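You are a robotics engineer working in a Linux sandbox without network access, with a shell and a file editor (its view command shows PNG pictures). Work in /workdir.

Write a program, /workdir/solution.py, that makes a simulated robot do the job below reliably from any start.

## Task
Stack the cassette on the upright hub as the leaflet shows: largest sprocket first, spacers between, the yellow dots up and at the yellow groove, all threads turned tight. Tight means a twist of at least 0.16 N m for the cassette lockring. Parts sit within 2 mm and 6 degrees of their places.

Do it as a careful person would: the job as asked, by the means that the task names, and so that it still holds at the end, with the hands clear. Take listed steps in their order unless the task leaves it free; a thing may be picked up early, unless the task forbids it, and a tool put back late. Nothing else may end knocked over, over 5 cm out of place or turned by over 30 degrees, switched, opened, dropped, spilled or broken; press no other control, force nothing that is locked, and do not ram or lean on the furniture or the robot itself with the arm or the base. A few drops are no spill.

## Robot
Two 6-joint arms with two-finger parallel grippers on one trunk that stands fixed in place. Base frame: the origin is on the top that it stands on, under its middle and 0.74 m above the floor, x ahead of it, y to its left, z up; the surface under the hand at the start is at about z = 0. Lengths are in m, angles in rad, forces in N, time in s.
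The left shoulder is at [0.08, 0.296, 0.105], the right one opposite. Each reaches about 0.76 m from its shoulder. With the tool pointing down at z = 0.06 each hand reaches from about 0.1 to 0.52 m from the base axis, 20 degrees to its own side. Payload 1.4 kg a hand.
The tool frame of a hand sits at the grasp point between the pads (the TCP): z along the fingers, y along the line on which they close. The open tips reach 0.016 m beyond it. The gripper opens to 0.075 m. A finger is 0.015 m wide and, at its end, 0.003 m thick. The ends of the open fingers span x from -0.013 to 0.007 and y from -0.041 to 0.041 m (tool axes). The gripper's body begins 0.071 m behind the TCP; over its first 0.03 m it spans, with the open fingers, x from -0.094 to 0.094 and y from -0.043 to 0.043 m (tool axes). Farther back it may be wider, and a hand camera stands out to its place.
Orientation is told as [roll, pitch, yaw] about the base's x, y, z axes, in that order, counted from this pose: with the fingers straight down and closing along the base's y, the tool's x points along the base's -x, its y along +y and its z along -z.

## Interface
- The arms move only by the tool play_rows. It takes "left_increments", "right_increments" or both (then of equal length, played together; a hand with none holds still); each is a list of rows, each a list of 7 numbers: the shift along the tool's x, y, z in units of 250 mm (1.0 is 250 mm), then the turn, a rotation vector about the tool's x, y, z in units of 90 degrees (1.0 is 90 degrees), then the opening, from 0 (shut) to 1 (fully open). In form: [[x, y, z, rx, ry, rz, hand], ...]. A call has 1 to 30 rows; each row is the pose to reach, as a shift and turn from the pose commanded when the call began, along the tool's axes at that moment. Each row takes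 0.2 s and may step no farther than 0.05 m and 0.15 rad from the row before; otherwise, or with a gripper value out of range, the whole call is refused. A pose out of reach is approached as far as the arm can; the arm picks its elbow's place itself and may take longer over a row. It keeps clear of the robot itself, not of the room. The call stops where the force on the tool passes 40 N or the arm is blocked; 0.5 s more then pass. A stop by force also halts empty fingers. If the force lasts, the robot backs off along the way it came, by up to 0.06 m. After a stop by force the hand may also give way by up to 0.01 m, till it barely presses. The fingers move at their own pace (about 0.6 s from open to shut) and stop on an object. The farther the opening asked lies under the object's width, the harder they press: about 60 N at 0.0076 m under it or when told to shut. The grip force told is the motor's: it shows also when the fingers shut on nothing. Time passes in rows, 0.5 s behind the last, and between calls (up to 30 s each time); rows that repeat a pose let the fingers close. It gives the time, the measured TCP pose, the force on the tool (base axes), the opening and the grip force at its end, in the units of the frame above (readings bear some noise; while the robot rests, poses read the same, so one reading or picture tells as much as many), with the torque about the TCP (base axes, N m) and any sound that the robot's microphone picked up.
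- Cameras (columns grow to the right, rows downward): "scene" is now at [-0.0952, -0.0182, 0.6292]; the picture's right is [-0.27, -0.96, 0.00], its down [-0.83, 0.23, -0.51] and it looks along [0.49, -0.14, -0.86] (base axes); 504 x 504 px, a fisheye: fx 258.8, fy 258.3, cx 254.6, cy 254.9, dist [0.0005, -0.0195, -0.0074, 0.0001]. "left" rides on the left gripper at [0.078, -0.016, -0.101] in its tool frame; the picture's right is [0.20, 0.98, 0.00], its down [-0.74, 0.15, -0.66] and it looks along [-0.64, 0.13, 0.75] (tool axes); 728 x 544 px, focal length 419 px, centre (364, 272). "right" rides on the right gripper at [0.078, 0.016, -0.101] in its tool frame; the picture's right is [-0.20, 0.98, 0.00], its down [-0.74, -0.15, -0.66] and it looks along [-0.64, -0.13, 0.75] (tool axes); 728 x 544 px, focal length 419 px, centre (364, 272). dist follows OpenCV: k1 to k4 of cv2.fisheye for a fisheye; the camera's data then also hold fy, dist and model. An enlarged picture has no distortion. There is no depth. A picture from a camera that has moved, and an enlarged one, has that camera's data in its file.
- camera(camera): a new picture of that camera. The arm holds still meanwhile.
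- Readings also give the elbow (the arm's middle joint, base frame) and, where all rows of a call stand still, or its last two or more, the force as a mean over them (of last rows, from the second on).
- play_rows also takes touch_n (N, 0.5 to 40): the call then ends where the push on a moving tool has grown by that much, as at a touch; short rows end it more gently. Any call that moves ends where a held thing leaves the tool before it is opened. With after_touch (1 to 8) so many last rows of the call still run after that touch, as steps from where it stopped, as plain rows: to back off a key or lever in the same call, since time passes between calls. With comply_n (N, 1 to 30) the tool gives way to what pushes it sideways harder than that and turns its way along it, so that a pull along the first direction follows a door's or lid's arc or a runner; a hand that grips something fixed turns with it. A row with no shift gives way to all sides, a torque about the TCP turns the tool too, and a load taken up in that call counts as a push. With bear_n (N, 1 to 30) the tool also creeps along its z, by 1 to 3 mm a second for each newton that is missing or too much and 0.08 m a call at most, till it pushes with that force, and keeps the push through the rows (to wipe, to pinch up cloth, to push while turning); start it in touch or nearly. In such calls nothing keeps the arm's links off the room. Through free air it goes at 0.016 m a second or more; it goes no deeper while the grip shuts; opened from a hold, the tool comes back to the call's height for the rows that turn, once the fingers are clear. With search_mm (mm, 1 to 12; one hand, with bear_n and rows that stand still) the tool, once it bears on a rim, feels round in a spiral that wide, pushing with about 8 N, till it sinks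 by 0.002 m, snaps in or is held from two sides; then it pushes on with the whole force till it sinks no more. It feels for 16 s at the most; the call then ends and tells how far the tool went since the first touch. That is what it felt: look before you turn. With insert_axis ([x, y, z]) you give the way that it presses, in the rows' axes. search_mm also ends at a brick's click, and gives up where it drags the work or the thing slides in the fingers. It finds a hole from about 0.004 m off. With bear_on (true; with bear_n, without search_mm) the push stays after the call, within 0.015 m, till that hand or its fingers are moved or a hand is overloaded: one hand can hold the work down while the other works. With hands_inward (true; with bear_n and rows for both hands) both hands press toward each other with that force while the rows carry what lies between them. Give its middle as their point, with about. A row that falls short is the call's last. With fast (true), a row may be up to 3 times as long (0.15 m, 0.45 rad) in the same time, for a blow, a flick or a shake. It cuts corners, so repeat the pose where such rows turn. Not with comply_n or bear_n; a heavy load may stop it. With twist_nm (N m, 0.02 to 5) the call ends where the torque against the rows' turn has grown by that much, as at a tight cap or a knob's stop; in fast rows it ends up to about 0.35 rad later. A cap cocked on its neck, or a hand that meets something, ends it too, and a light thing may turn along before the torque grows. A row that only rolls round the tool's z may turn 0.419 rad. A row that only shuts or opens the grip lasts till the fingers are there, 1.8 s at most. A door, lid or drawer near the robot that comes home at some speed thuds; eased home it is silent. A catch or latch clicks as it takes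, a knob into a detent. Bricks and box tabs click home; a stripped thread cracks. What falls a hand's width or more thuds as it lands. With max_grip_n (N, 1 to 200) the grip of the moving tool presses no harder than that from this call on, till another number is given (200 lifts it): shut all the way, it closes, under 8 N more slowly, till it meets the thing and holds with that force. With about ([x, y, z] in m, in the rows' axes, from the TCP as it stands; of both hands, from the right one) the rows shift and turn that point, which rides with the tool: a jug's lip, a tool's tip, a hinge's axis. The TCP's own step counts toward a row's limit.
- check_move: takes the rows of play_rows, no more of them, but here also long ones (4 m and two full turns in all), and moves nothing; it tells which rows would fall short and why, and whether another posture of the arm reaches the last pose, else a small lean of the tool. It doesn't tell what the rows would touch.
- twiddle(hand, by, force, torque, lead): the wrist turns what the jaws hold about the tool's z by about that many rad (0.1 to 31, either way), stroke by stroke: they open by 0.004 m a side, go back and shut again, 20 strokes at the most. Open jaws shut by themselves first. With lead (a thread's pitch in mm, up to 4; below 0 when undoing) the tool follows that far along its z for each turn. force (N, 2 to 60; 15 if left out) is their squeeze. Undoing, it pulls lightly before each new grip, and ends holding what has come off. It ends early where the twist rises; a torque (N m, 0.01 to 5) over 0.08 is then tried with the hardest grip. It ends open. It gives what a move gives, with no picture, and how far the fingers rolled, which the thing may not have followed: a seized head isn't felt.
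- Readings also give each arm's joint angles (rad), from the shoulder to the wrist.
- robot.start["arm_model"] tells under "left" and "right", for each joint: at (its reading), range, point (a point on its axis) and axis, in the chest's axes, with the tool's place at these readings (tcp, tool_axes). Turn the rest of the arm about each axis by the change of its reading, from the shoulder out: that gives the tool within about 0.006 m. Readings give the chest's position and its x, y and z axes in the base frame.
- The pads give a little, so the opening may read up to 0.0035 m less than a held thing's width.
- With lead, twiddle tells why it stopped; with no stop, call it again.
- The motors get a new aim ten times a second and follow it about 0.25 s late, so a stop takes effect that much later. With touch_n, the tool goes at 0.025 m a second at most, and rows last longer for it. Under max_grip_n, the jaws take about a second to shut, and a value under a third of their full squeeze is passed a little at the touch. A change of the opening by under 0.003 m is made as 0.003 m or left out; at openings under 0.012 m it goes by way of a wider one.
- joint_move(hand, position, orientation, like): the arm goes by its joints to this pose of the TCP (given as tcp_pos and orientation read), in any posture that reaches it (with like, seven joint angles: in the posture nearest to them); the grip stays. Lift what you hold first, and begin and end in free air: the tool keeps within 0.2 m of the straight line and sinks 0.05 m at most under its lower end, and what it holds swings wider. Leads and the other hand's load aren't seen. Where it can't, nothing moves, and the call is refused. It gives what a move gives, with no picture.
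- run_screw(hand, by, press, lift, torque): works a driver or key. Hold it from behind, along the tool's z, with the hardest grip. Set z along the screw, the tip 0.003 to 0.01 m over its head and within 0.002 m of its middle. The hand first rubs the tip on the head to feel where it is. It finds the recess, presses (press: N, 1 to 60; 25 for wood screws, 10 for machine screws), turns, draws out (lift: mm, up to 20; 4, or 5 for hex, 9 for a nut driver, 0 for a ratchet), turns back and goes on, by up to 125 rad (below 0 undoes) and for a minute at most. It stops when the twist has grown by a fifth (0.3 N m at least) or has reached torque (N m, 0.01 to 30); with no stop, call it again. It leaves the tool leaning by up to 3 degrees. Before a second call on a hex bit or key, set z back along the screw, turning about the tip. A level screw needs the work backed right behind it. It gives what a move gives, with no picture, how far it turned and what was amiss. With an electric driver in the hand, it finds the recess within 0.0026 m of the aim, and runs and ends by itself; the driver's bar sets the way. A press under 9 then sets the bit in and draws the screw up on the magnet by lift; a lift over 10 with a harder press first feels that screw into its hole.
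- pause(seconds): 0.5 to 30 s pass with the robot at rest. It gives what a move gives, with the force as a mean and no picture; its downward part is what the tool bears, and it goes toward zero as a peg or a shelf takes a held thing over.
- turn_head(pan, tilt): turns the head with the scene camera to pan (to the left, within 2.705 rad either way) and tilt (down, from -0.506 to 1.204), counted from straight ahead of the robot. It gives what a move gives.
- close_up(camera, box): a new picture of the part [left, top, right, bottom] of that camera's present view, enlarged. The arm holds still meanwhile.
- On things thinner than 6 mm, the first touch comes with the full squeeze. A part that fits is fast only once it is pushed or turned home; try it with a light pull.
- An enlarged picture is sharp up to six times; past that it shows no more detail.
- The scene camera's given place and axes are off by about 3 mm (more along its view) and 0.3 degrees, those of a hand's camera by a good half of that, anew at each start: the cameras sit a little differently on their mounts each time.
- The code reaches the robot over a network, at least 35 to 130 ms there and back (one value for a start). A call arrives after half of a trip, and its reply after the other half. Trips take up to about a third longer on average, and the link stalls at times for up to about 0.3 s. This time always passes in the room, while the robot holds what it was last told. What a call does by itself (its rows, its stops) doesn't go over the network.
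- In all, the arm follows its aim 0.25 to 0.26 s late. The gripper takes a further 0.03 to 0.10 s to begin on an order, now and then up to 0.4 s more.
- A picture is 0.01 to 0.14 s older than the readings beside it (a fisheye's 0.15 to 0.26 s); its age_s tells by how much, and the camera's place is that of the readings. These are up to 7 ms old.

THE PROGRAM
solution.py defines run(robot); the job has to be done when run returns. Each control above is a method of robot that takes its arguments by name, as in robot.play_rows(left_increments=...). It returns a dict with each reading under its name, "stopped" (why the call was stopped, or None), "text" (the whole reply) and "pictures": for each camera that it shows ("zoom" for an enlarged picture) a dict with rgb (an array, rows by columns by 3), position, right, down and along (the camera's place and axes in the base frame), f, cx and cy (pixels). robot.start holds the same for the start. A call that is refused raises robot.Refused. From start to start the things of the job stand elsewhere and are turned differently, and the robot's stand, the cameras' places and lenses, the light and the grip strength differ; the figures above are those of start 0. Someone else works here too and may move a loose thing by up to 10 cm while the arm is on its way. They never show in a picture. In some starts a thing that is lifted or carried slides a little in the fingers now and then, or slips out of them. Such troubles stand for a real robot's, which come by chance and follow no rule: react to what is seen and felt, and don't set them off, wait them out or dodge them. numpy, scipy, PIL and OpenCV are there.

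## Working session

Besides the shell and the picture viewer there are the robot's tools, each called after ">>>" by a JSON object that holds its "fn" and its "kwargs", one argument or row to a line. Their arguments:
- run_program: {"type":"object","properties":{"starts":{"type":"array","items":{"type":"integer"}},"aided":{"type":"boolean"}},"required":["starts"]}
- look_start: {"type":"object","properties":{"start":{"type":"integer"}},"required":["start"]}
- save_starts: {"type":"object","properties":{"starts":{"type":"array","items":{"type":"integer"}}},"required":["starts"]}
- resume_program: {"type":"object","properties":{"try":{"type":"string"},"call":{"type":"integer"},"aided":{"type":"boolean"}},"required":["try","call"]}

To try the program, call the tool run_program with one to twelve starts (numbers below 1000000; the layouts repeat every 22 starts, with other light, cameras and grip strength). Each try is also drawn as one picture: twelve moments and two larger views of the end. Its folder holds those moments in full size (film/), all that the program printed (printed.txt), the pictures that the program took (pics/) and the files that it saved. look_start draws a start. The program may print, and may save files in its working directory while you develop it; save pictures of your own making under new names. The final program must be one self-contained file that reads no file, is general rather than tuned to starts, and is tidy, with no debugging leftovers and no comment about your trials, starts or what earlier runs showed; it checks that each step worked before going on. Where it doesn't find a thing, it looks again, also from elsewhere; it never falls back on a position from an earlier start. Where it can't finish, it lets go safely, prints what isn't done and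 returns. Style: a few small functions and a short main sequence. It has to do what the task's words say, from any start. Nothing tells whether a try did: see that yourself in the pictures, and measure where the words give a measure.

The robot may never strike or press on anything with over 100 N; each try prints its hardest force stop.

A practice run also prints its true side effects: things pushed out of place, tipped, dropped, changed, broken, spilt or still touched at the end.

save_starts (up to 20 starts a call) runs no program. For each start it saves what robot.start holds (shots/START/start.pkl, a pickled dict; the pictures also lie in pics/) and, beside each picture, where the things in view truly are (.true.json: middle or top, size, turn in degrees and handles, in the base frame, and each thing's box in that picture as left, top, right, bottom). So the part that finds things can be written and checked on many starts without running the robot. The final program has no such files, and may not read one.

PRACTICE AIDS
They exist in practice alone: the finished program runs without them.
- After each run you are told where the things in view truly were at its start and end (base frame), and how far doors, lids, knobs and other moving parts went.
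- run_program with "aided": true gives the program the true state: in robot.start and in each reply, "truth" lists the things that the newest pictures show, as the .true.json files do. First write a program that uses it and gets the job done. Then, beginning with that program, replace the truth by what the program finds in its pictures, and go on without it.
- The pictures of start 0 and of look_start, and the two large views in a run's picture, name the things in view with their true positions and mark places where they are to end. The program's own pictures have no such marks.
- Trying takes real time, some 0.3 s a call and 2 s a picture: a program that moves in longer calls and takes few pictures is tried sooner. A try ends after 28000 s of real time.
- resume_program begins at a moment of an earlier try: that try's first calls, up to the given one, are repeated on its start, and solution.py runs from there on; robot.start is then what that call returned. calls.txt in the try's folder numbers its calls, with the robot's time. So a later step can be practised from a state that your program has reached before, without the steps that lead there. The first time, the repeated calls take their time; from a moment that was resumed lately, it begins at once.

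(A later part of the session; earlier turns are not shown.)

```bash
cd /workdir && cat src/j_loose.py src/k_job.py; cat dev.py; cat tmp/sol_dev.py; cat tmp/sum.sh
```

```text
# ---------------------------------------------------------------- a part that has gone astray

SEARCH_SIZE = 0.34


def likeliest_place(view, part, middle, taken):
    """Where, round that middle and off the places that are taken, the picture's edges run most like the part's rim."""
    span = np.arange(-SEARCH_SIZE / 2, SEARCH_SIZE / 2, 0.001)
    ground = middle + np.stack(np.meshgrid(span, span, 0, indexing="ij"), -1)[:, :, 0]
    spots = view.pixels(ground)
    ahead, aside = np.gradient(sample(view.tint(part.model[0][0]), spots), axis=(0, 1))
    edges = ((ahead + 1j * aside) ** 2).sum(-1) * view.shows(spots)
    free = norm(spots[:, :, None] - view.pixels(taken), axis=-1).min(-1) > 0.03 * view.scale(pose(middle))
    found = []
    for angle in np.arange(0, 0.0127, 0.0016) / part.radius:
        points, out = apply(turn(Z, angle), np.array(toothed_rim(part.teeth) if part.teeth else circle(part.radius, 120)))
        rim = np.zeros((161, 161), complex)
        np.add.at(rim, tuple(np.rint(points[:, :2].T * 1000).astype(int) + 80), (out @ (1, 1j, 0)) ** 2)
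        score = signal.correlate(edges / (abs(edges) + 0.0004), rim, "same").real * free
        found.append((pose(ground[best(score)]) @ turn(Z, angle), score.max()))
    return max(found, key=lambda candidate: candidate[1])[0]


def find_loose(bench, part):
    """The pose of a part that lies flat anywhere but in its place, or None."""
    pegs = [bench.board @ other.peg for other in bench.parts[bench.parts.index(part):] if other.peg is not None]
    taken, found = np.array(pegs + [lifted(bench.hub, -0.015)])[:, :3, 3], []
    for middle in np.stack(grid((0.15, 0.32, 0.49), np.arange(-0.55, 0.4, 0.18), 0.004), -1):
        view = bench.look(middle, SEARCH_SIZE)
        found.append((view, view.fit(part.rim, likeliest_place(view, part, middle, taken), [0.004] * 3 + [0.06] * 3)))
    view, fit = max(found, key=lambda candidate: candidate[1].share)
    if fit.share < 0.65:
        return None
    T = view.at_height(fit.place, 0.001 + 0.007 * part.threaded)
    if (abs(inv(bench.board) @ T)[:2, 3] < BOARD_HALF).all():
        T = view.at_height(T, T[2, 3] + RACK_FLOOR)
    if not part.teeth:
        return pose(T[:3, 3], bench.board[:3, :3])
    turns, yellow = dot_turns(view, part, T, part.teeth // 2)
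    return turns[yellow.argmax()] if yellow.max() > np.median(yellow) + 0.05 else T @ turn(Y, np.pi)


def offer(bench, giver):
    """Holds the part out and has the other hand look at it; gives its pose and the grip for that hand."""
    part, taker = giver.part, giver.other
    for _ in range(3):
        taker.park()
        place, grip = plan_hand_over(bench, giver)
        giver.travel(place @ giver.hold)
        toward = free_face(giver.hold) * place[:3, 2] - 0.5 * (place @ grip)[:3, 2]
        taker.travel(taker.vantage(place[:3, 3], toward, 0.1 + 1.6 * part.radius, 0.3, place @ grip), FULL_OPENING)
        seen = spot_flat(taker, part, giver.held, 0.025)
        turned = heading(inv(giver.held) @ seen)
        if abs(turned) < 0.2:
            return seen, grip
        giver.hold = turn(Z, -turned) @ giver.hold
    raise Trouble(f"the dot of {part.name} is not found")


def hand_over(bench, giver):
    """Gives the arm that has taken the part over."""
    part, taker = giver.part, giver.other
    seen, grip = offer(bench, giver)
    (pinch if is_pinch(grip) else grip_edges)(taker, part, seen, grip)
    taker.take(part, grip, giver.way_back[::-1] @ grip)
    away, giver.part = giver.held @ clear_of(part, giver.hold), None
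    giver.relax()
    giver.grip(giver.width + 0.012)
    giver.move(away, 0.008)
    return taker


# ---------------------------------------------------------------- the job

def draw_back(arm):
    arm.part = None
    arm.play([arm.aim] * 2, np.clip(arm.width + 0.012, PINCH_OPENING, FULL_OPENING))
    arm.play(line(arm.aim, arm.aim @ pose(-0.04 * Z), 0.01))


def start_over(bench, part):
    """Draws the empty hands back, and looks where things are now."""
    for arm in bench.arms:
        draw_back(arm)
    bench.survey()
    part.loose = find_loose(bench, part)


def off_axis(bench, arm):
    return norm((arm.held - bench.hub)[:2, 3])


def lift_off(bench, arm):
    """Takes the held part straight up, if it is at the hub."""
    if off_axis(bench, arm) < 0.03 and height_over(arm, bench.hub) < HOVER:
        arm.move(lifted(arm.aim, HOVER + PUSH - height_over(arm, bench.hub)), 0.005)
    arm.other.park()


def clear_hands(bench):
    """Parks both arms; one of them may have to wait for the other."""
    with contextlib.suppress(Trouble):
        bench.arms[1].park()
    for arm in bench.arms:
        arm.park()


def fetch(bench, part):
    """Gives the arm that holds the part in a grip that suits the hub."""
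    arm = retry(5, lambda: (fetch_racked if part.peg is None and part.loose is None else fetch_flat)(bench, part),
                lambda: start_over(bench, part))
    for _ in range(4):
        if room_at_hub(bench, arm, part, arm.hold) > 0:
            return arm
        arm = retry(3, lambda: hand_over(bench, arm), lambda: draw_back(arm.other))
    raise Trouble(f"no hand gets a grip on {part.name} that suits the hub")


def put_on(bench, arm):
    part = arm.part
    step = put_on_pinched if part.peg is None else start_thread if part.threaded else put_on_by_edge
    retry(2 if part.peg is None else 6, lambda: step(bench, arm), lambda: lift_off(bench, arm))
    if part.threaded:
        tighten(bench, arm)


def is_home(bench, part):
    """Whether the part is in its place; one that was left at the hub and lies nowhere else is rubbed home."""
    at_hub = min(off_axis(bench, arm) for arm in bench.arms) < 0.1
    bench.stacked.append(part)
    for _ in range(4):
        clear_hands(bench)
        if at_hub and is_seated(bench, part):
            return True
        part.loose = find_loose(bench, part)
        if part.loose is not None or part.threaded or not at_hub:
            break
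        with contextlib.suppress(Trouble):
            rub_home(bench, part)
    bench.stacked.remove(part)
    return False


def stack(bench, part):
    for _ in range(3):
        with contextlib.suppress(Dropped):
            put_on(bench, fetch(bench, part))
        if is_home(bench, part):
            return
    raise Trouble(f"{part.name} does not stay in its place on the hub")


def prepare(bench):
    for arm in bench.arms:
        arm.rise()
    bench.survey()
    for arm in bench.arms[::-1]:
        arm.other.park()
        calibrate(bench, arm)


def put_back(bench, arm):
    lift_off(bench, arm)
    arm.travel(arm.way_back[0] @ arm.hold)
    arm.follow(np.repeat(arm.lag @ arm.way_back @ arm.hold, 2, 0))


def give_up(bench, trouble):
    """Puts back what a hand holds, takes the hands away and tells what is missing."""
    for arm in bench.arms:
        with contextlib.suppress(Trouble, Dropped):
            if arm.part:
                put_back(bench, arm)
        draw_back(arm)
    print(f"Stopped: {trouble}. Not done: {bench.parts[len(bench.stacked)].name} and all that comes after it.")


def run(robot):
    bench = Bench(robot)
    try:
        prepare(bench)
        for part in bench.parts:
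            stack(bench, part)
        print("The cassette is stacked and the lockring is tight.")
    except Trouble as trouble:
        give_up(bench, trouble)
"""dev harness: logging, overlays, checkpoints"""
import sys; sys.path.insert(0,'/workdir')
import main,pickle,time,os,glob,inspect
from main import *
np.set_printoptions(precision=2,suppress=True,linewidth=220)
class S: n=0;t=0;pic=0;truth={};keep=True;t0=time.time()
def note(*a): print(f'[{S.n} {S.t:.0f}s {time.time()-S.t0:.0f}r]',*a,file=open('log.txt','a'))
def mm(T): 
    v=untwist(T);return f'{(v[:3]*1000).round(1)} {np.degrees(v[3:]).round(1)}'
class Rec:
    def __init__(s,robot): s.r=robot;s.start=robot.start;s.Refused=robot.Refused;s.see(robot.start)
    def see(s,r):
        for t in r.get('truth',[]) or []: S.truth[t.get('name')]=t
    def __getattr__(s,name):
        if name.startswith('__'): raise AttributeError(name)
        f=getattr(s.r,name)
        def g(**k):
            r=f(**k);S.n+=1;S.t=r.get('time',S.t);s.see(r)
            if name=='play_rows' and 'out of reach' in r['text']: note('  !!',[l for l in r['text'].split('\n') if 'out of reach' in l])
            snd=[l for l in r['text'].split('\n') if 'sound' in l or 'heard' in l]
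            if r.get('stopped') or snd: note('  !!',name,r.get('stopped'),snd)
            return r
        return g
    def __reduce__(s): return (int,())
_fit=View.fit
def overlay(view,model,Ts):
    im=cv2.cvtColor(view.picture['rgb'],cv2.COLOR_RGB2BGR).copy()
    for T,c in zip(Ts,((255,128,0),(0,0,255))):
        for name,e in model:
            for u,v in view.outline(e,T)[1].clip(-999,3000): cv2.circle(im,(int(round(u*8)),int(round(v*8))),6,c,-1,cv2.LINE_AA,3)
    return im
def report(self,model,guess,f):
    g=guess.reshape(-1,4,4);g=g[len(g)//2]
    S.last=(self,f);who=inspect.stack()[2].function;S.pic+=1
    note(f'f{S.pic:03d}',who,'share',round(f.share,2),'off',mm(inv(g)@f.place),'at',(f.place[:3,3]*1000).round(1))
    cv2.imwrite(f'f{S.pic:03d}_{who}.jpg',overlay(self,model,[g,f.place]),[1,90])
    if S.keep: pickle.dump((dict(self.picture,rgb=cv2.imencode('.png',self.picture['rgb'])[1]),self.place,guess,f.place),open(f'f{S.pic:03d}.pkl','wb'))
def fit(self,model,guess,*a,**k):
    f=_fit(self,model,guess,*a,**k)
    if not S.inside: report(self,model,guess,f)
    return f
def find(self,mark,model,guess,*a,**k):
    S.inside=True;f=_find(self,mark,model,guess,*a,**k);S.inside=False
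    report(self,model,guess,f)
    return f
_find=View.find;S.inside=False
View.fit=fit;View.find=find
def state(a,msg=''):
    note(msg,a.hand,'P',(a.tool[:3,3]*1000).round(1),'lag',((a.tool[:3,3]-a.aim[:3,3])*1000).round(1),np.degrees(untwist(a.tool@inv(a.aim))[3:]).round(1),'F',a.reply[a.hand+'_wrist_force'],'w',round(a.width*1000,1),a.reply[a.hand+'_gripper_force'])
import copyreg,types
def checkpoint(name,bench,**extra):
    ms=[(p.model,p.mark,p.rim) for p in bench.parts]
    for p in bench.parts: p.model=p.mark=p.rim=None
    pickle.dump((S.n,S.pic,bench,extra),open(f'ck_{name}.pkl','wb'));note('CHECKPOINT',name,'call',S.n)
    for p,m in zip(bench.parts,ms): p.model,p.mark,p.rim=m
def restore(robot,run,name):
    path=sorted(glob.glob(f'/workdir/runs/{run}*/ck_{name}.pkl'))[0]
    S.n,S.pic,bench,extra=pickle.load(open(path,'rb'));bench.robot=robot
    for a in bench.arms: a.robot=robot;a.__dict__.setdefault('barred',[]);a.__dict__.setdefault('part',None);a.__dict__.setdefault('hold',np.eye(4));a.__dict__.setdefault('span',0)
    for p,q in zip(bench.parts,cassette()): p.__dict__.update(dict(q.__dict__,rolled=p.rolled,loose=getattr(p,'loose',None)))
    return bench,extra
def spy(name):
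    if not hasattr(main,name): return
    f=getattr(main,name)
    def g(*a,**k):
        t=time.time();r=f(*a,**k)
        if name=='plan_pinch':
            arm,grip,angle=r;back=-grip[:3,2];tip=(grip@pose(0.016*Z))[:3,3]
            note('plan',a[1].teeth,arm.hand,'from',round(np.degrees(np.arctan2(back[1],back[0]))),'tip',round(np.degrees(np.arctan2(tip[1],tip[0]))),'side',round(grip[2,1]),'turn',round(np.degrees(angle)),'rolled',round(np.degrees(a[1].rolled),1),round(time.time()-t,1))
        elif name=='plan_edge_grip':
            arm,grip,T=r;note('plan',a[1].name,arm.hand,'lean',round(np.degrees(np.arccos(-grip[2,2]))),'head',round(np.degrees(np.arctan2(grip[1,2],grip[0,2]))),'turn',round(np.degrees(heading(T))),round(time.time()-t,1))
        elif name=='find_loose': note('loose',None if r is None else mm(r))
        elif name=='plan_hand_over': note('offer',mm(r[0]),'grip',mm(r[1]),'hub room',room_at_hub(a[0],a[1].other,a[1].part,r[1]).round(4),round(time.time()-t,1))
        elif name=='slip_on': note('slip_on ->',round(r*1000,1),'depth',round(a[2]*1000,1))
        elif name=='stroke': note('stroke',r,'part',mm(inv(a[0].hub)@a[1].held),'M',a[1].reply[a[1].hand+'_ft_torque'],'w',round(a[1].width*1000,1))
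        elif name=='feel_rim': note('rim',round(r*1000,1))
        elif name=='wiggle':
            arm,grip=a[0],a[0].hold;hub=inspect.stack()[1].frame.f_locals.get('hub')
            if hub is not None: note('  wiggle',a[4],'part',mm(inv(hub)@arm.tool@inv(grip)),'aim',mm(inv(hub)@arm.aim@inv(grip)),'F',arm.reply[arm.hand+'_wrist_force'],'w',round(arm.width*1000,1))
        elif name=='is_seated':
            vw,ft=S.last;sight=ft.place[:3,3]-vw.place[:3,3];lie=inv(a[0].hub)@moved(ft.place,sight*((a[0].hub-ft.place)[:2,3]@sight[:2])/(sight[:2]@sight[:2]))
            note('STACKED' if r else '  ?? UNSEATED',a[1].name,mm(lifted(lie,-a[1].seat)))
        elif name=='calibrate': note('error',a[1].hand,np.degrees(a[1].error[:6]),a[1].error[6:]*1000)
        elif name=='seen_pinch': note('grip change',mm(a[0].hold@inv(r)))
        else:
            for x in list(a)+(list(r) if isinstance(r,tuple) else []):
                if isinstance(x,Arm): state(x,name)
        return r
    setattr(main,name,g);globals()[name]=g
for n in ('plan_pinch','pinch_racked','roll_in_slot','lift_from_slot','plan_edge_grip','slip_on','wiggle','is_seated','calibrate','seen_pinch','fetch_flat','grip_edges','pinch','hand_over','plan_hand_over','find_loose','feel_rim','stroke','start_thread','let_go'): spy(n)

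_init=Trouble.__init__
def tinit(self,*a):
    _init(self,*a);note('  ?? trouble',a,[f.function for f in inspect.stack()[1:7] if f.function not in('g','<lambda>','retry')])
Trouble.__init__=tinit
_play=Arm.play
def play(self,poses,*a,**k):
    r=_play(self,poses,*a,**k)
    if S.verbose: state(self,'   '+inspect.stack()[2].function+'/'+inspect.stack()[3].function)
    return r
Arm.play=play;S.verbose=False
def here(robot,run,name):
    import re
    start=re.search(r'start(\d+)',os.getcwd()); start=start.group(1) if start else open('/workdir/tmp/which.txt').read().strip()
    return restore(Rec(robot),f'{run}_start{start}',name)[0]
def lay(b,arm,xy,z=0.07,flip=False):
    """dev only: lets the held part fall flat at xy"""
    part=arm.part
    yaws=turn(Z,AROUND)@turn(X,np.pi*flip)
    for zz in np.arange(z,0.25,0.01):
        places=pose([*xy,zz])@yaws
        room=arm.room(arm.inverse(places@arm.hold))
        if room.max()>0.012: break
    T=places[room.argmax()]@arm.hold;note('lay at',zz,room.max())
    arm.travel(T);arm.part=None
    arm.play([T]*2,np.clip(arm.width+0.012,0.02,0.075))
    if is_pinch(arm.hold): arm.play([T@pose(-0.045*Z)])
import sys; sys.path.insert(0,'/workdir')
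from dev import *
import resource,traceback
_stack=main.stack
def stack(bench,part):
    checkpoint(str(bench.parts.index(part)),bench);return _stack(bench,part)
main.stack=stack
_give=main.give_up
def give(bench,e):
    note('TROUBLE',e,[x.name for x in traceback.extract_tb(e.__traceback__) if x.name not in('g','<lambda>','retry')][2:]);checkpoint('end',bench);_give(bench,e)
main.give_up=give
def run(robot):
    main.run(Rec(robot))
    note('mem',resource.getrusage(0).ru_maxrss//1024,'cpu',time.process_time())
for r in /workdir/runs/$1*; do echo == $(basename $r) $(grep -c STACKED $r/log.txt) stacked; grep -h "STACKED" $r/log.txt | python3 -c "
import sys,re
o=[]
for l in sys.stdin:
    v=re.findall(r'\[([^\]]*)\]',l)
    if len(v)<3: o.append('None');continue
    p=list(map(float,v[1].split()));a=list(map(float,v[2].split()));o.append(f'{p[2]:.1f}/{(a[0]**2+a[1]**2)**.5:.0f}')
print(' '.join(o))"; grep -h "TROUBLE\|mem\|!!\|??" $r/log.txt | cut -c1-160; done
```

```bash
cd /workdir && grep -n "spot_flat\|plan \|grip_edges\|??" runs/063_start317/log.txt | cut -c1-200 | tail -62 | head -50
```

```text
39:[80 196s 189r] grip_edges left P [283.4 -91.1  42.6] lag [ 0.6  0.3 -0.2] [ 0. -0. -0.] F [0.2, -0.1, -0.3] w 39.0 53.8
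55:[100 237s 227r] plan 32 left from 0 tip 75 side -1 turn 0 rolled 0.0 0.2
58:[102 244s 236r] plan 32 left from 0 tip 90 side 1 turn 0 rolled 0.1 0.3
76:[137 327s 329r] plan spacer 2 left lean 25 head -30 turn -180 0.7
77:[140 338s 336r] f027 spot_flat share 0.96 off [0.5 0.  1.1] [-1.   0.1  0. ] at [ 283.5 -164.6   30. ]
78:[145 344s 341r] grip_edges left P [ 281.7 -163.2   43.7] lag [ 0.   0.1 -0. ] [ 0.1  0.1 -0. ] F [-1.5, 3.8, -0.6] w 39.0 54.0
93:[164 383s 381r] plan 28 left from -10 tip 50 side 1 turn 0 rolled 0.0 0.3
96:[166 388s 389r] plan 28 left from -15 tip 45 side 1 turn 0 rolled -0.2 0.6
116:[200 474s 484r] plan spacer 3 right lean 35 head 0 turn -120 0.8
117:[202 482s 490r] f037 spot_flat share 0.98 off [ 6.5 -0.3 -3.1] [0.1 0.2 0. ] at [ 287.5 -237.1   26.9]
118:[206 488s 494r] grip_edges right P [ 282.4 -237.    39.8] lag [-0.   0.1  0.1] [0.  0.  0.1] F [0.2, 0.2, 0.6] w 39.5 54.3
131:[224 526s 544r] plan 24 left from -10 tip 5 side 1 turn 0 rolled 0.0 0.4
134:[226 532s 551r] plan 24 left from -10 tip 5 side 1 turn 0 rolled -0.3 0.4
152:[258 609s 647r] plan spacer 4 right lean 35 head -20 turn -100 0.7
153:[260 616s 654r] f047 spot_flat share 0.98 off [ 1.1 -1.1  0.3] [0.1 0.2 0. ] at [ 286.  -310.2   27.2]
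154:[264 622s 659r] grip_edges right P [ 282.8 -308.4   40.6] lag [0.1 0.  0.1] [ 0.  0. -0.] F [-0.6, -0.4, 0.4] w 39.5 54.6
167:[282 661s 722r] plan 21 left from -10 tip 5 side 1 turn 0 rolled 0.0 0.8
170:[284 667s 730r] plan 21 left from -10 tip 5 side 1 turn 0 rolled 0.1 0.7
187:[318 743s 833r] plan spacer 5 right lean 40 head -10 turn -110 0.7
188:[321 754s 840r] f057 spot_flat share 1.0 off [-4.4  2.7 -1.2] [0.2 0.  0. ] at [360.4 -58.   26. ]
189:[325 758s 844r] grip_edges right P [354.6 -57.7  37.8] lag [-0.2 -0.1 -0.1] [-0.   0.   0.1] F [-0.9, -0.3, -0.3] w 39.3 53.9
203:[344 801s 886r] plan 18 left from -10 tip 5 side 1 turn 0 rolled 0.0 0.4
206:[346 807s 891r] plan 18 left from -10 tip 5 side 1 turn 0 rolled 0.2 0.4
222:[376 877s 950r] plan spacer 6 right lean 35 head 0 turn -120 0.9
223:[379 887s 956r] f067 spot_flat share 0.97 off [ 2.6 -0.4  0.9] [0.3 0.1 0. ] at [ 360.5 -130.4   26.9]
224:[383 893s 959r] grip_edges right P [ 356.8 -131.2   40.5] lag [ 0.5 -0.9  0.1] [ 0.   0.  -0.1] F [0.5, 1.0, 0.7] w 39.5 53.4
238:[402 942s 995r] plan 16 left from -10 tip -10 side 1 turn 0 rolled 0.0 0.4
241:[404 948s 1002r] plan 16 left from -10 tip -10 side 1 turn 0 rolled 0.2 0.5
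255:[431 1010s 1056r] plan spacer 7 right lean 35 head 10 turn -130 0.9
256:[434 1020s 1061r] f077 spot_flat share 0.99 off [ 0.3  0.4 -0.4] [ 0.2  0.1 -0. ] at [ 358.3 -202.    26.5]
257:[440 1027s 1065r] grip_edges right P [ 354.2 -201.9   39.9] lag [0. 0. 0.] [ 0. -0. -0.] F [0.2, -0.3, -0.5] w 39.0 54.6
271:[459 1073s 1125r] plan the 14 tooth sprocket left lean 25 head 129 turn 0 0.1
272:[462 1083s 1132r] f081 spot_flat share 0.64 off [7.8 1.7 2.4] [ 1.  -0.   1.1] at [203.2 -66.3  26.7]
273:[462 1083s 1132r] f082 spot_flat share 0.66 off [ 0. -0.  0.] [-0.1 -0.1  0. ] at [203.2 -66.3  26.8]
274:[466 1088s 1137r] grip_edges left P [200.8 -64.5  40.2] lag [-0.5 -0.2 -0. ] [-0.  0.  0.] F [0.1, -0.8, -0.7] w 59.0 53.7
285:[481 1117s 1172r] plan spacer 8 right lean 35 head 10 turn -130 0.8
286:[483 1125s 1177r] f086 spot_flat share 0.99 off [ 9.4  1.1 -2.1] [ 0.2  0.1 -0. ] at [ 357.4 -274.7   26.8]
287:[487 1131s 1181r] grip_edges right P [ 353.8 -276.5   39.8] lag [ 0.4 -1.  -0.1] [ 0.  0. -0.] F [-0.6, 0.7, 0.1] w 39.0 54.5
299:[509 1171s 1242r] plan the 12 tooth sprocket left lean 25 head 120 turn 0 0.1
300:[512 1180s 1248r] f090 spot_flat share 0.6 off [9.2 1.6 3.6] [ 1.3 -0.1  1. ] at [ 200.2 -156.7   28.2]
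301:[512 1180s 1248r] f091 spot_flat share 0.57 off [-0.  0. -0.] [-0.1 -0.1  0. ] at [ 200.2 -156.8   28.1]
302:[518 1188s 1252r] grip_edges left P [ 198.3 -154.6   40.4] lag [ 0.1  0.5 -0. ] [ 0.1  0.  -0. ] F [0.1, 0.0, 1.4] w 52.0 54.4
314:[539 1225s 1329r] plan spacer 9 right lean 35 head -10 turn -110 0.8
315:[541 1233s 1335r] f095 spot_flat share 0.98 off [10.5  0.5 -3.4] [ 0.2 -0.   0. ] at [ 356.2 -347.8   26.9]
316:[545 1238s 1338r] grip_edges right P [ 352.8 -348.    40. ] lag [ 0.5 -1.   0.2] [-0.  -0.2 -0.1] F [-1.8, 0.8, -0.4] w 39.3 54.1
330:[570 1296s 1649r] plan the 11 tooth sprocket left lean 30 head 123 turn 0 0.1
331:[573 1307s 1657r] f099 spot_flat share 0.52 off [10.3 -0.6  5.9] [ 1.6 -0.   1.2] at [ 197.5 -240.6   30.6]
332:[573 1307s 1657r] f100 spot_flat share 0.67 off [-1.2  1.7 -1. ] [-0.2 -0.4  0.4] at [ 198.7 -242.3   29.7]
333:[577 1312s 1661r]   ?? trouble ('the fingers have missed the 11 tooth sprocket',) ['grip_edges', 'fetch_flat']
353:[605 1335s 1700r] plan the 11 tooth sprocket left lean 30 head 123 turn 0 0.0
```

```bash
cd /workdir && head -60 runs/063_start321/log.txt | cut -c1-220; cat tmp/j5.py; cat tmp/ck.py; cat tmp/ld.py; cat tmp/m.py
```

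```text
[1 0s 1r] f001 __init__ share 0.81 off [ 0.5  0.2 -1. ] [-0.   0.   0.1] at [395.4 297.  113.5]
[2 0s 3r] f002 __init__ share 1.0 off [ 0.2 -0.  -0.4] [ 0.  0. -0.] at [ 275.9 -460.1  119.8]
[11 20s 16r] f003 find_hub share 1.0 off [ 2.9 -0.1  3.5] [-0.  0. -0.] at [314.1 -83.  163.5]
[11 20s 16r] f004 find_hub share 1.0 off [-0.  0.  0.] [-0.  0.  0.] at [315.4 -83.2 162. ]
[14 33s 30r] f005 calibrate share 0.94 off [ 4.2 -0.2 -0.6] [0.6 2.3 1.8] at [311.2 -83.  161.4]
[16 37s 35r] f006 calibrate share 0.72 off [ 2.5  1.6 -0.8] [-0.1 -0.1 -0.5] at [312.9 -84.8 161.2]
[18 43s 44r] f007 calibrate share 0.85 off [-1.   2.  -0.3] [0.7 0.3 0.5] at [316.4 -85.2 161.7]
[18 43s 44r] error right [-0.37 -0.09 -0.14  0.79  0.31  2.38] [ 4.92  0.71 -2.62]
[22 60s 56r] f008 calibrate share 0.94 off [ 0.6  2.5 -3.6] [-0.7  1.9  0.7] at [314.8 -85.7 158.5]
[24 62s 61r] f009 calibrate share 0.94 off [-3.1 -3.6  3.7] [-0.8  0.7 -1. ] at [318.5 -79.6 165.7]
[26 68s 66r] f010 calibrate share 0.8 off [-0.1  1.8  1.1] [ 0.8 -0.4 -0.2] at [315.5 -85.  163.1]
[26 68s 66r] error left [ 0.26  0.65 -0.12 -0.82 -2.02 -2.05] [ 0.14  7.78 -0.94]
[26 68s 66r] CHECKPOINT 0 call 26
[26 68s 67r] plan 36 right from -55 tip 5 side 1 turn -25 rolled 0.0 0.6
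[31 87s 83r] f011 <genexpr> share 0.78 off [ 0.5  1.4 -5.4] [ 0.9  1.3 -0.2] at [473.5 112.2  87. ]
[31 87s 86r] f012 <genexpr> share 0.78 off [ 0.5  1.4 -5.4] [ 0.9  1.3 -0.2] at [473.5 112.2  87. ]
[31 87s 87r] plan 36 right from -50 tip -5 side 1 turn -30 rolled -0.2 0.7
[37 99s 98r] pinch right P [469.7  94.6 157.3] lag [ 0.4 -0.9 -0.2] [-0.1  0.  -0.2] F [-1.3, -0.8, 0.6] w 1.3 54.2
[38 100s 99r] pinch_racked right P [467.5  96.  157.4] lag [0.9 0.3 0. ] [0.3 0.8 0. ] F [1.3, 0.8, 2.3] w 1.3 53.6
[41 104s 106r] roll_in_slot right P [450.9  49.4 163.2] lag [ 1.1  1.5 -0.9] [-0.1 -0.2 -0.3] F [0.8, 0.1, -0.8] w 20.2 0.1
[41 104s 106r] plan 36 right from -25 tip -85 side 1 turn 0 rolled -30.2 0.6
[43 112s 113r] f013 <genexpr> share 0.84 off [ 0.6 -0.6  3.1] [0. 0. 0.] at [470.3 112.3  87.2]
[43 112s 114r] f014 <genexpr> share 0.84 off [ 0.6 -0.6  3.1] [0. 0. 0.] at [470.3 112.3  87.2]
[43 112s 114r] plan 36 right from -25 tip -85 side 1 turn 0 rolled -30.2 0.3
[55 129s 126r] pinch right P [448.2  47.8 106.3] lag [ 0.3 -1.5  0.3] [-0.  -0.1 -0.1] F [1.1, 0.5, 2.1] w 0.6 54.1
[56 130s 127r] pinch_racked right P [448.6  47.2 105.9] lag [ 0.1 -0.5 -0.4] [-0.1 -0.2  0. ] F [-2.2, -0.8, 0.2] w 0.6 54.0
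[58 132s 131r]   ?? trouble ('the right hand touches something',) ['settle', 'lift_from_slot', 'fetch_racked']
[70 156s 152r] f015 find_loose share 0.31 off [1.3 1.2 1.4] [ 0.8 -3.1  1.2] at [ 259.3 -504.7    5.4]
[71 156s 154r] f016 find_loose share 0.3 off [-0.8  1.4  0.1] [ 0.1 -1.7 -0.2] at [ 203.1 -329.6    4.1]
[72 156s 156r] f017 find_loose share 0.28 off [-0.8 -0.3  0.7] [-0.7  1.  -1. ] at [ 238.2 -284.3    4.7]
[73 156s 159r] f018 find_loose share 0.11 off [-1.2 -0.1  0.2] [-0.2 -0.1  1.3] at [-2.2 32.8  4.2]
[74 156s 160r] f019 find_loose share 0.17 off [0.3 0.3 0.3] [-0.1  0.8  0.3] at [222.2 229.4   4.3]
[75 156s 163r] f020 find_loose share 0.22 off [2.2 1.  1. ] [ 1.7 -1.1 -1.8] at [246.1 477.2   5. ]
[76 156s 165r] f021 find_loose share 0.27 off [0.1 2.  2. ] [ 0.6 -2.1  1.2] at [ 259. -504.    6.]
[77 156s 167r] f022 find_loose share 0.25 off [-1.1  1.6  0.7] [ 0.2  0.1 -0. ] at [ 202.9 -329.4    4.7]
[78 156s 169r] f023 find_loose share 0.22 off [-0.1  1.3  1. ] [-0.9  1.4 -0.6] at [ 238.8 -278.7    5. ]
[79 156s 170r] f024 find_loose share 0.11 off [-0.6  0.5  0.9] [ 1.2  1.7 -0.1] at [ 369.4 -111.5    4.9]
[80 156s 172r] f025 find_loose share 0.32 off [ 1.1 -0.4 -1.4] [-2.7  1.6 -0.6] at [414.2 160.7   2.6]
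[81 156s 174r] f026 find_loose share 0.29 off [ 0.4 -0.7  0.7] [-0.8  1.6  0.7] at [399.5 407.4   4.7]
[82 156s 176r] f027 find_loose share 0.27 off [-0.9  1.1 -1.1] [1.9 0.1 0.3] at [ 593.  -490.9    2.9]
[83 156s 177r] f028 find_loose share 0.31 off [-1.7  2.2  2.6] [ 0.8  0.6 -0.1] at [ 588.2 -428.8    6.6]
[84 156s 178r] f029 find_loose share 0.26 off [ 3.1 -2.2 -2.8] [-1.5  0.7 -0.7] at [ 576.4 -218.7    1.2]
[85 156s 180r] f030 find_loose share 0.22 off [ 0.7 -0.1 -0.2] [-1.2 -0.8 -1. ] at [511.7 122.9   3.8]
[86 156s 182r] f031 find_loose share 0.33 off [ 0.2 -0.1 -0.6] [-0.7 -0.6 -0.7] at [512.2 122.9   3.4]
[87 156s 184r] f032 find_loose share 0.28 off [ 2.   0.  -0.9] [-0.7  1.5  0.7] at [401.  408.3   3.1]
[87 156s 184r] loose None
[87 156s 184r] plan 36 right from -25 tip -85 side 1 turn 0 rolled -30.2 0.3
[90 177s 192r] f033 <genexpr> share 0.87 off [ 2.5 -2.6 -1.3] [0.4 0.4 0.4] at [468.  109.   87.3]
[90 177s 192r] f034 <genexpr> share 0.87 off [ 2.5 -2.6 -1.3] [0.4 0.4 0.4] at [468.  109.   87.3]
[90 177s 192r] plan 36 right from -25 tip -85 side 1 turn 0 rolled -29.8 0.2
[99 192s 202r] pinch right P [444.9  44.4 110.5] lag [ 0.5 -0.7  0.1] [-0.  -0.1 -0.2] F [-0.2, 1.0, -0.2] w 1.0 53.8
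[100 192s 203r] pinch_racked right P [445.2  44.  110.5] lag [ 0.3 -0.4 -0.1] [0.  0.1 0. ] F [0.0, -0.9, -0.3] w 1.0 53.7
[102 195s 208r]   ?? trouble ('the right hand touches something',) ['settle', 'lift_from_slot', 'fetch_racked']
[113 217s 229r] f035 find_loose share 0.31 off [0.8 2.4 2.7] [ 0.6 -2.7  1.3] at [ 258.7 -503.6    6.7]
[114 217s 230r] f036 find_loose share 0.26 off [ 0.6 -1.4 -3. ] [-0.6 -0.7 -0.3] at [ 191.6 -333.4    1. ]
[115 217s 232r] f037 find_loose share 0.32 off [-1.1 -0.3  0.2] [-0.8  1.4 -1. ] at [ 237.9 -284.3    4.2]
[116 217s 234r] f038 find_loose share 0.11 off [ 0.6  0.3 -1.4] [-1.4  3.   0.1] at [ 0.6 34.3  2.6]
[117 217s 236r] f039 find_loose share 0.18 off [ 3.4  2.9 -2.6] [-2.6  2.6 -0.4] at [233.9 238.3   1.4]
[118 217s 238r] f040 find_loose share 0.16 off [-0.3  0.4 -0.3] [-2.1 -1.1 -0.1] at [222.6 236.3   3.7]
[119 217s 240r] f041 find_loose share 0.27 off [ 1.6 -1.2 -3.1] [ 0.3 -0.2  0.2] at [ 271.6 -496.     0.9]
import sys; sys.path.insert(0,'/workdir/tmp')
from dry import *
from multiprocessing import Pool
def job(a):
    s,lim,j4=a
    main.HIGH[4]=lim;main.LOW[4]=-lim
    b=prep(s,j4);o=[]
    for part in b.parts:
        if part.peg is None and part.teeth>=24:
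            n=0
            try:
                for _ in range(6):
                    arm,grip,ang=plan_pinch(b,part)
                    if not ang: break
                    part.rolled+=ang;n+=1
                hold=turn(Z,-part.rolled)@grip
                q=arm.inverse(lifted(b.hub,np.array([0.04,part.seat]))@hold);qs=arm.inverse(b.slot(part)@grip)
                rl=room_to_lift(arm,part,b.slot(part),grip)
                o.append(f'{arm.hand[0]}{n} {np.degrees(abs(q[:,4]).max()):.0f}/{np.degrees(abs(qs[4])):.0f} h{1000*room_at_hub(b,arm,part,hold):.0f} l{1000*rl.max():.0f}{"*" if rl.argmax() else ""}')
            except Trouble as e: o.append('X')
        if part in b.racked: b.racked.remove(part)
        b.stacked.append(part)
    return s,o
if __name__=='__main__':
    with Pool(4) as p:
        R=[p.map(job,[(s,float(l),0) for s in range(22)]) for l in sys.argv[1:]]
    for rs in zip(*R): print(rs[0],' || '.join(' | '.join(r[1]) for r in rs))
import sys; sys.path.insert(0,'/workdir');sys.path.insert(0,'/workdir/tmp')
from ld import *
import dev,time
dev.note=lambda *a:None
def ck(run,name='end'): return dev.restore(None,run,name)[0]
def why(arm,q,width=None,near=()):
    plate=Solid(pose(arm.base*(1,1,0)),[.034,.093,.049]);q=np.array([q]);width=width or max(arm.width,arm.opening)
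    upper,fore,camera,grip=arm.balls(q,width,arm.error);hand,fingers=grip[:,:-14],grip[:,-14:]
    load=carried(arm.forward(q)@inv(arm.hold),arm.part.balls() if arm.part and not near else np.zeros((0,4)))
    parts=dict(upper=upper,fore=fore,cam=camera,hand=hand,fing=fingers);out={'play':0.005+0.15*np.minimum(q-LOW,HIGH-q).min()}
    if load.shape[1]: parts['load']=load
    other=arm.other.body()
    for k,b in parts.items():
        for n,s in arm.obstacles():
            if not (k=='fing' and n in near): out[f'{k}/{n}']=min(out.get(f'{k}/{n}',9),s.gap(b)[0])
        if not near: out[k+'/other']=gap_between(b,other)[0]-0.015
    upper,fore,camera,grip=arm.balls(q,width,0*arm.error);parts.update(upper=upper,fore=fore,cam=camera,hand=grip[:,:-14],fing=grip[:,-14:])
    for k,b in parts.items():
        if k in('hand','fing','load'): out[k+'/foot']=plate.gap(b)[0]-.011;out[k+'/upper']=gap_between(b,upper)[0]-.011
        out[k+'/pole']=TRUNK.gap(b)[0]
    out['cam/foot']=plate.gap(camera)[0]-.002;out['cam/upper']=gap_between(camera,upper)[0]-.002
    return round(float(arm.room(q,width,near)[0])*1000,1),[(k,round(float(v)*1000,1)) for k,v in sorted(out.items(),key=lambda kv:kv[1])[:4]]
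import sys; sys.path.insert(0,'/workdir')
import pickle,glob,cv2,numpy as np
from main import *
import dev
View.fit=dev._fit;View.find=dev._find
from dev import overlay,mm
def ld(run,n):
    p,place,guess,fit=pickle.load(open(sorted(glob.glob(f'/workdir/runs/{run}*/f{n:03d}.pkl'))[0],'rb'))
    p['rgb']=cv2.imdecode(p['rgb'],1);return View(p,place),guess,fit
def rect(v,T,half=0.08,n=700,z=0):
    s=np.linspace(-half,half,n);g=np.stack(np.meshgrid(-s,-s,z,indexing='ij'),-1)[:,:,0]
    px=v.pixels(apply(T,g)).astype(np.float32)
    return cv2.remap(v.picture['rgb'][...,::-1].copy(),px[...,0],px[...,1],cv2.INTER_CUBIC)
"""montage: python3 tmp/m.py cols width run:fit ... or paths"""
import sys,glob,cv2,numpy as np
cols,w=int(sys.argv[1]),int(sys.argv[2]);ims=[]
for a in sys.argv[3:]:
    if ':' in a:
        r,n=a.split(':');a=(sorted(glob.glob(f'/workdir/runs/{r}*/pics/{n[1:]}_*.png')) if n[0]=='p' else sorted(glob.glob(f'/workdir/runs/{r}*/f{int(n):03d}_*.jpg')))[0]
    im=cv2.imread(a);h=w*3//4;s=min(w/im.shape[1],h/im.shape[0]);im=cv2.resize(im,None,fx=s,fy=s,interpolation=cv2.INTER_AREA)
    c=np.zeros((h,w,3),np.uint8);c[:im.shape[0],:im.shape[1]]=im[:h,:w];cv2.putText(c,a.split('_start')[-1][:26],(3,14),0,.5,(0,255,255),1);ims.append(c)
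while len(ims)%cols: ims.append(0*ims[0])
cv2.imwrite('/workdir/tmp/a.png',np.vstack([np.hstack(ims[i:i+cols]) for i in range(0,len(ims),cols)]))
```

```bash
cd /workdir && sed -n 568,582p runs/063_start317/calls.txt | cut -c1-260; grep -h "spot_flat" runs/0{41,45,63}_*/log.txt | awk '{print}' | wc -l; for r in runs/0{41,45,63}_*; do echo -n "$(basename $r): "; grep -A3 "plan the 11" $r/log.txt | grep -h "spot_flat\|grip_edges" | head -3 | sed -e 's/.*spot_flat//' -e 's/.*grip_edges//' -e 's/lag.* w / w /' | tr '\n' '|' | sed -e 's/  */ /g' | cut -c1-230; echo; done
```

```text
568 1294.1 s play_rows
569 1296.4 s play_rows
570 1296.5 s close_up
571 1304.6 s play_rows
572 1306.9 s play_rows
573 1307.0 s close_up
574 1308.8 s play_rows
575 1309.6 s play_rows
576 1310.9 s play_rows
577 1311.8 s play_rows
578 1313.0 s play_rows
579 1314.7 s play_rows
580 1316.0 s play_rows
581 1317.6 s play_rows
582 1325.2 s play_rows
610
041_start110:  share 0.64 off [ 1.6 -0.6 -0.6] [-0.2 -0.6 0.6] at [ 261.1 -252.3 20.8]|

041_start111:  share 0.6 off [-0.4 -2.7 -0.9] [ 0.2 -0.4 -0.4] at [ 201.1 -511. 25.1]|

041_start115:  share 0.6 off [-0.3 0. 0.9] [-0.1 -0.5 0.1] at [ 224.5 -397.4 25.1]|

041_start119:  share 0.64 off [5.5 1.5 5.3] [ 1. -0.8 1. ] at [ 198. -240.5 29.1]|

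041_start123: 
041_start125: 
041_start126:  share 0.63 off [ 0.9 2.6 -3.7] [ 1. -0.2 -0. ] at [ 64.2 -707.2 32.8]|

041_start128: 
045_start245:  share 0.6 off [ 2. 1.3 -0.6] [-0.1 -0.3 1. ] at [ 227.9 -349.8 23. ]|

045_start246:  share 0.6 off [-0.7 -2.2 -0.6] [ 0.9 -1.3 -0.2] at [ 183.3 -539.6 26.8]|

045_start248:  share 0.62 off [-3.9 -7.6 -0.4] [ 0.1 -0.2 -1.1] at [ 263.5 -441.8 24.7]|

045_start250:  share 0.59 off [-0.3 -2.8 0.6] [ 0.5 -0.2 0.5] at [ 205.8 -395.1 23.7]|

045_start252:  share 0.58 off [-2.6 -3.4 -1.2] [ 0.7 -0.5 -0.1] at [ 166.5 -530.5 26. ]|

045_start254: 
045_start256:  share 0.62 off [-3.3 -6.2 -0.1] [ 0.9 -0.7 0.1] at [ 226.9 -419. 24.9]|

045_start257:  share 0.59 off [-0.6 -3.1 0.5] [ 0.5 -0.5 0.8] at [ 220.1 -352.1 23.1]|

045_start260:  share 0.57 off [-3.2 -4.8 0.9] [ 0.9 -0.6 0.3] at [ 176.9 -535.6 27.6]|

045_start262: 
063_start312:  share 0.56 off [ 1.1 -0.9 0.5] [ 0.9 0.1 -0.3] at [ 185.7 -540.3 27.4]| share 0.62 off [-1.2 -0.2 -0.5] [ 0.4 -0.8 0.3] at [ 187. -540.2 26.8]| right P [ 181.4 -541.1 40.8] w 47.4 52.3|

063_start317:  share 0.52 off [10.3 -0.6 5.9] [ 1.6 -0. 1.2] at [ 197.5 -240.6 30.6]| share 0.67 off [-1.2 1.7 -1. ] [-0.2 -0.4 0.4] at [ 198.7 -242.3 29.7]|', 'fetch_flat']|

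063_start319:  share 0.67 off [1.9 0.3 0.8] [ 0. -0.3 1.8] at [ 234.6 -347.7 23.6]| share 0.62 off [-0.4 -0.2 -0.1] [ 0. -0.4 -0.2] at [ 234.9 -347.5 23.5]| right P [ 230.3 -351.1 37.2] w 47.8 57.8|

063_start321:  share 0.67 off [-1. -2.5 0.5] [ 0.1 -0.1 0.1] at [ 219.2 -449.7 23.9]| share 0.6 off [-0.8 -0. -0.4] [ 0.2 -0.4 -0.1] at [ 220. -449.5 23.5]| right P [ 213.7 -451.2 37.2] w 47.4 53.7|

063_start323: 
063_start324: 
063_start326:  share 0.65 off [ 0.5 -1.4 -0.2] [ 0.6 -0.8 -0.3] at [ 182.3 -537.8 26.7]| share 0.61 off [-0.5 -0. -0.1] [ 0.3 -0.6 -0.3] at [ 182.9 -537.7 26.6]| right P [ 176.9 -538.3 41. ] w 47.3 50.1|

063_start331: 
063_start332:  share 0.69 off [ 3.1 -2.5 0. ] [-0.2 -0.6 -0.2] at [ 200. -327.9 23.8]| share 0.55 off [-0.1 -0.2 0.1] [ 0.5 -0.2 -0.1] at [ 200.1 -327.7 23.9]| right P [ 199.2 -326.3 38.3] w 47.3 52.6|

063_start333:  share 0.59 off [2.4 1.4 0.4] [-0.8 0.2 1.1] at [ 230.4 -350. 23. ]| share 0.62 off [-1.2 -0.8 -0.8] [ 0.5 -0.3 -0.1] at [ 231.6 -349.2 22.2]| right P [ 227.2 -353.4 36.5] w 47.7 52.2|
```

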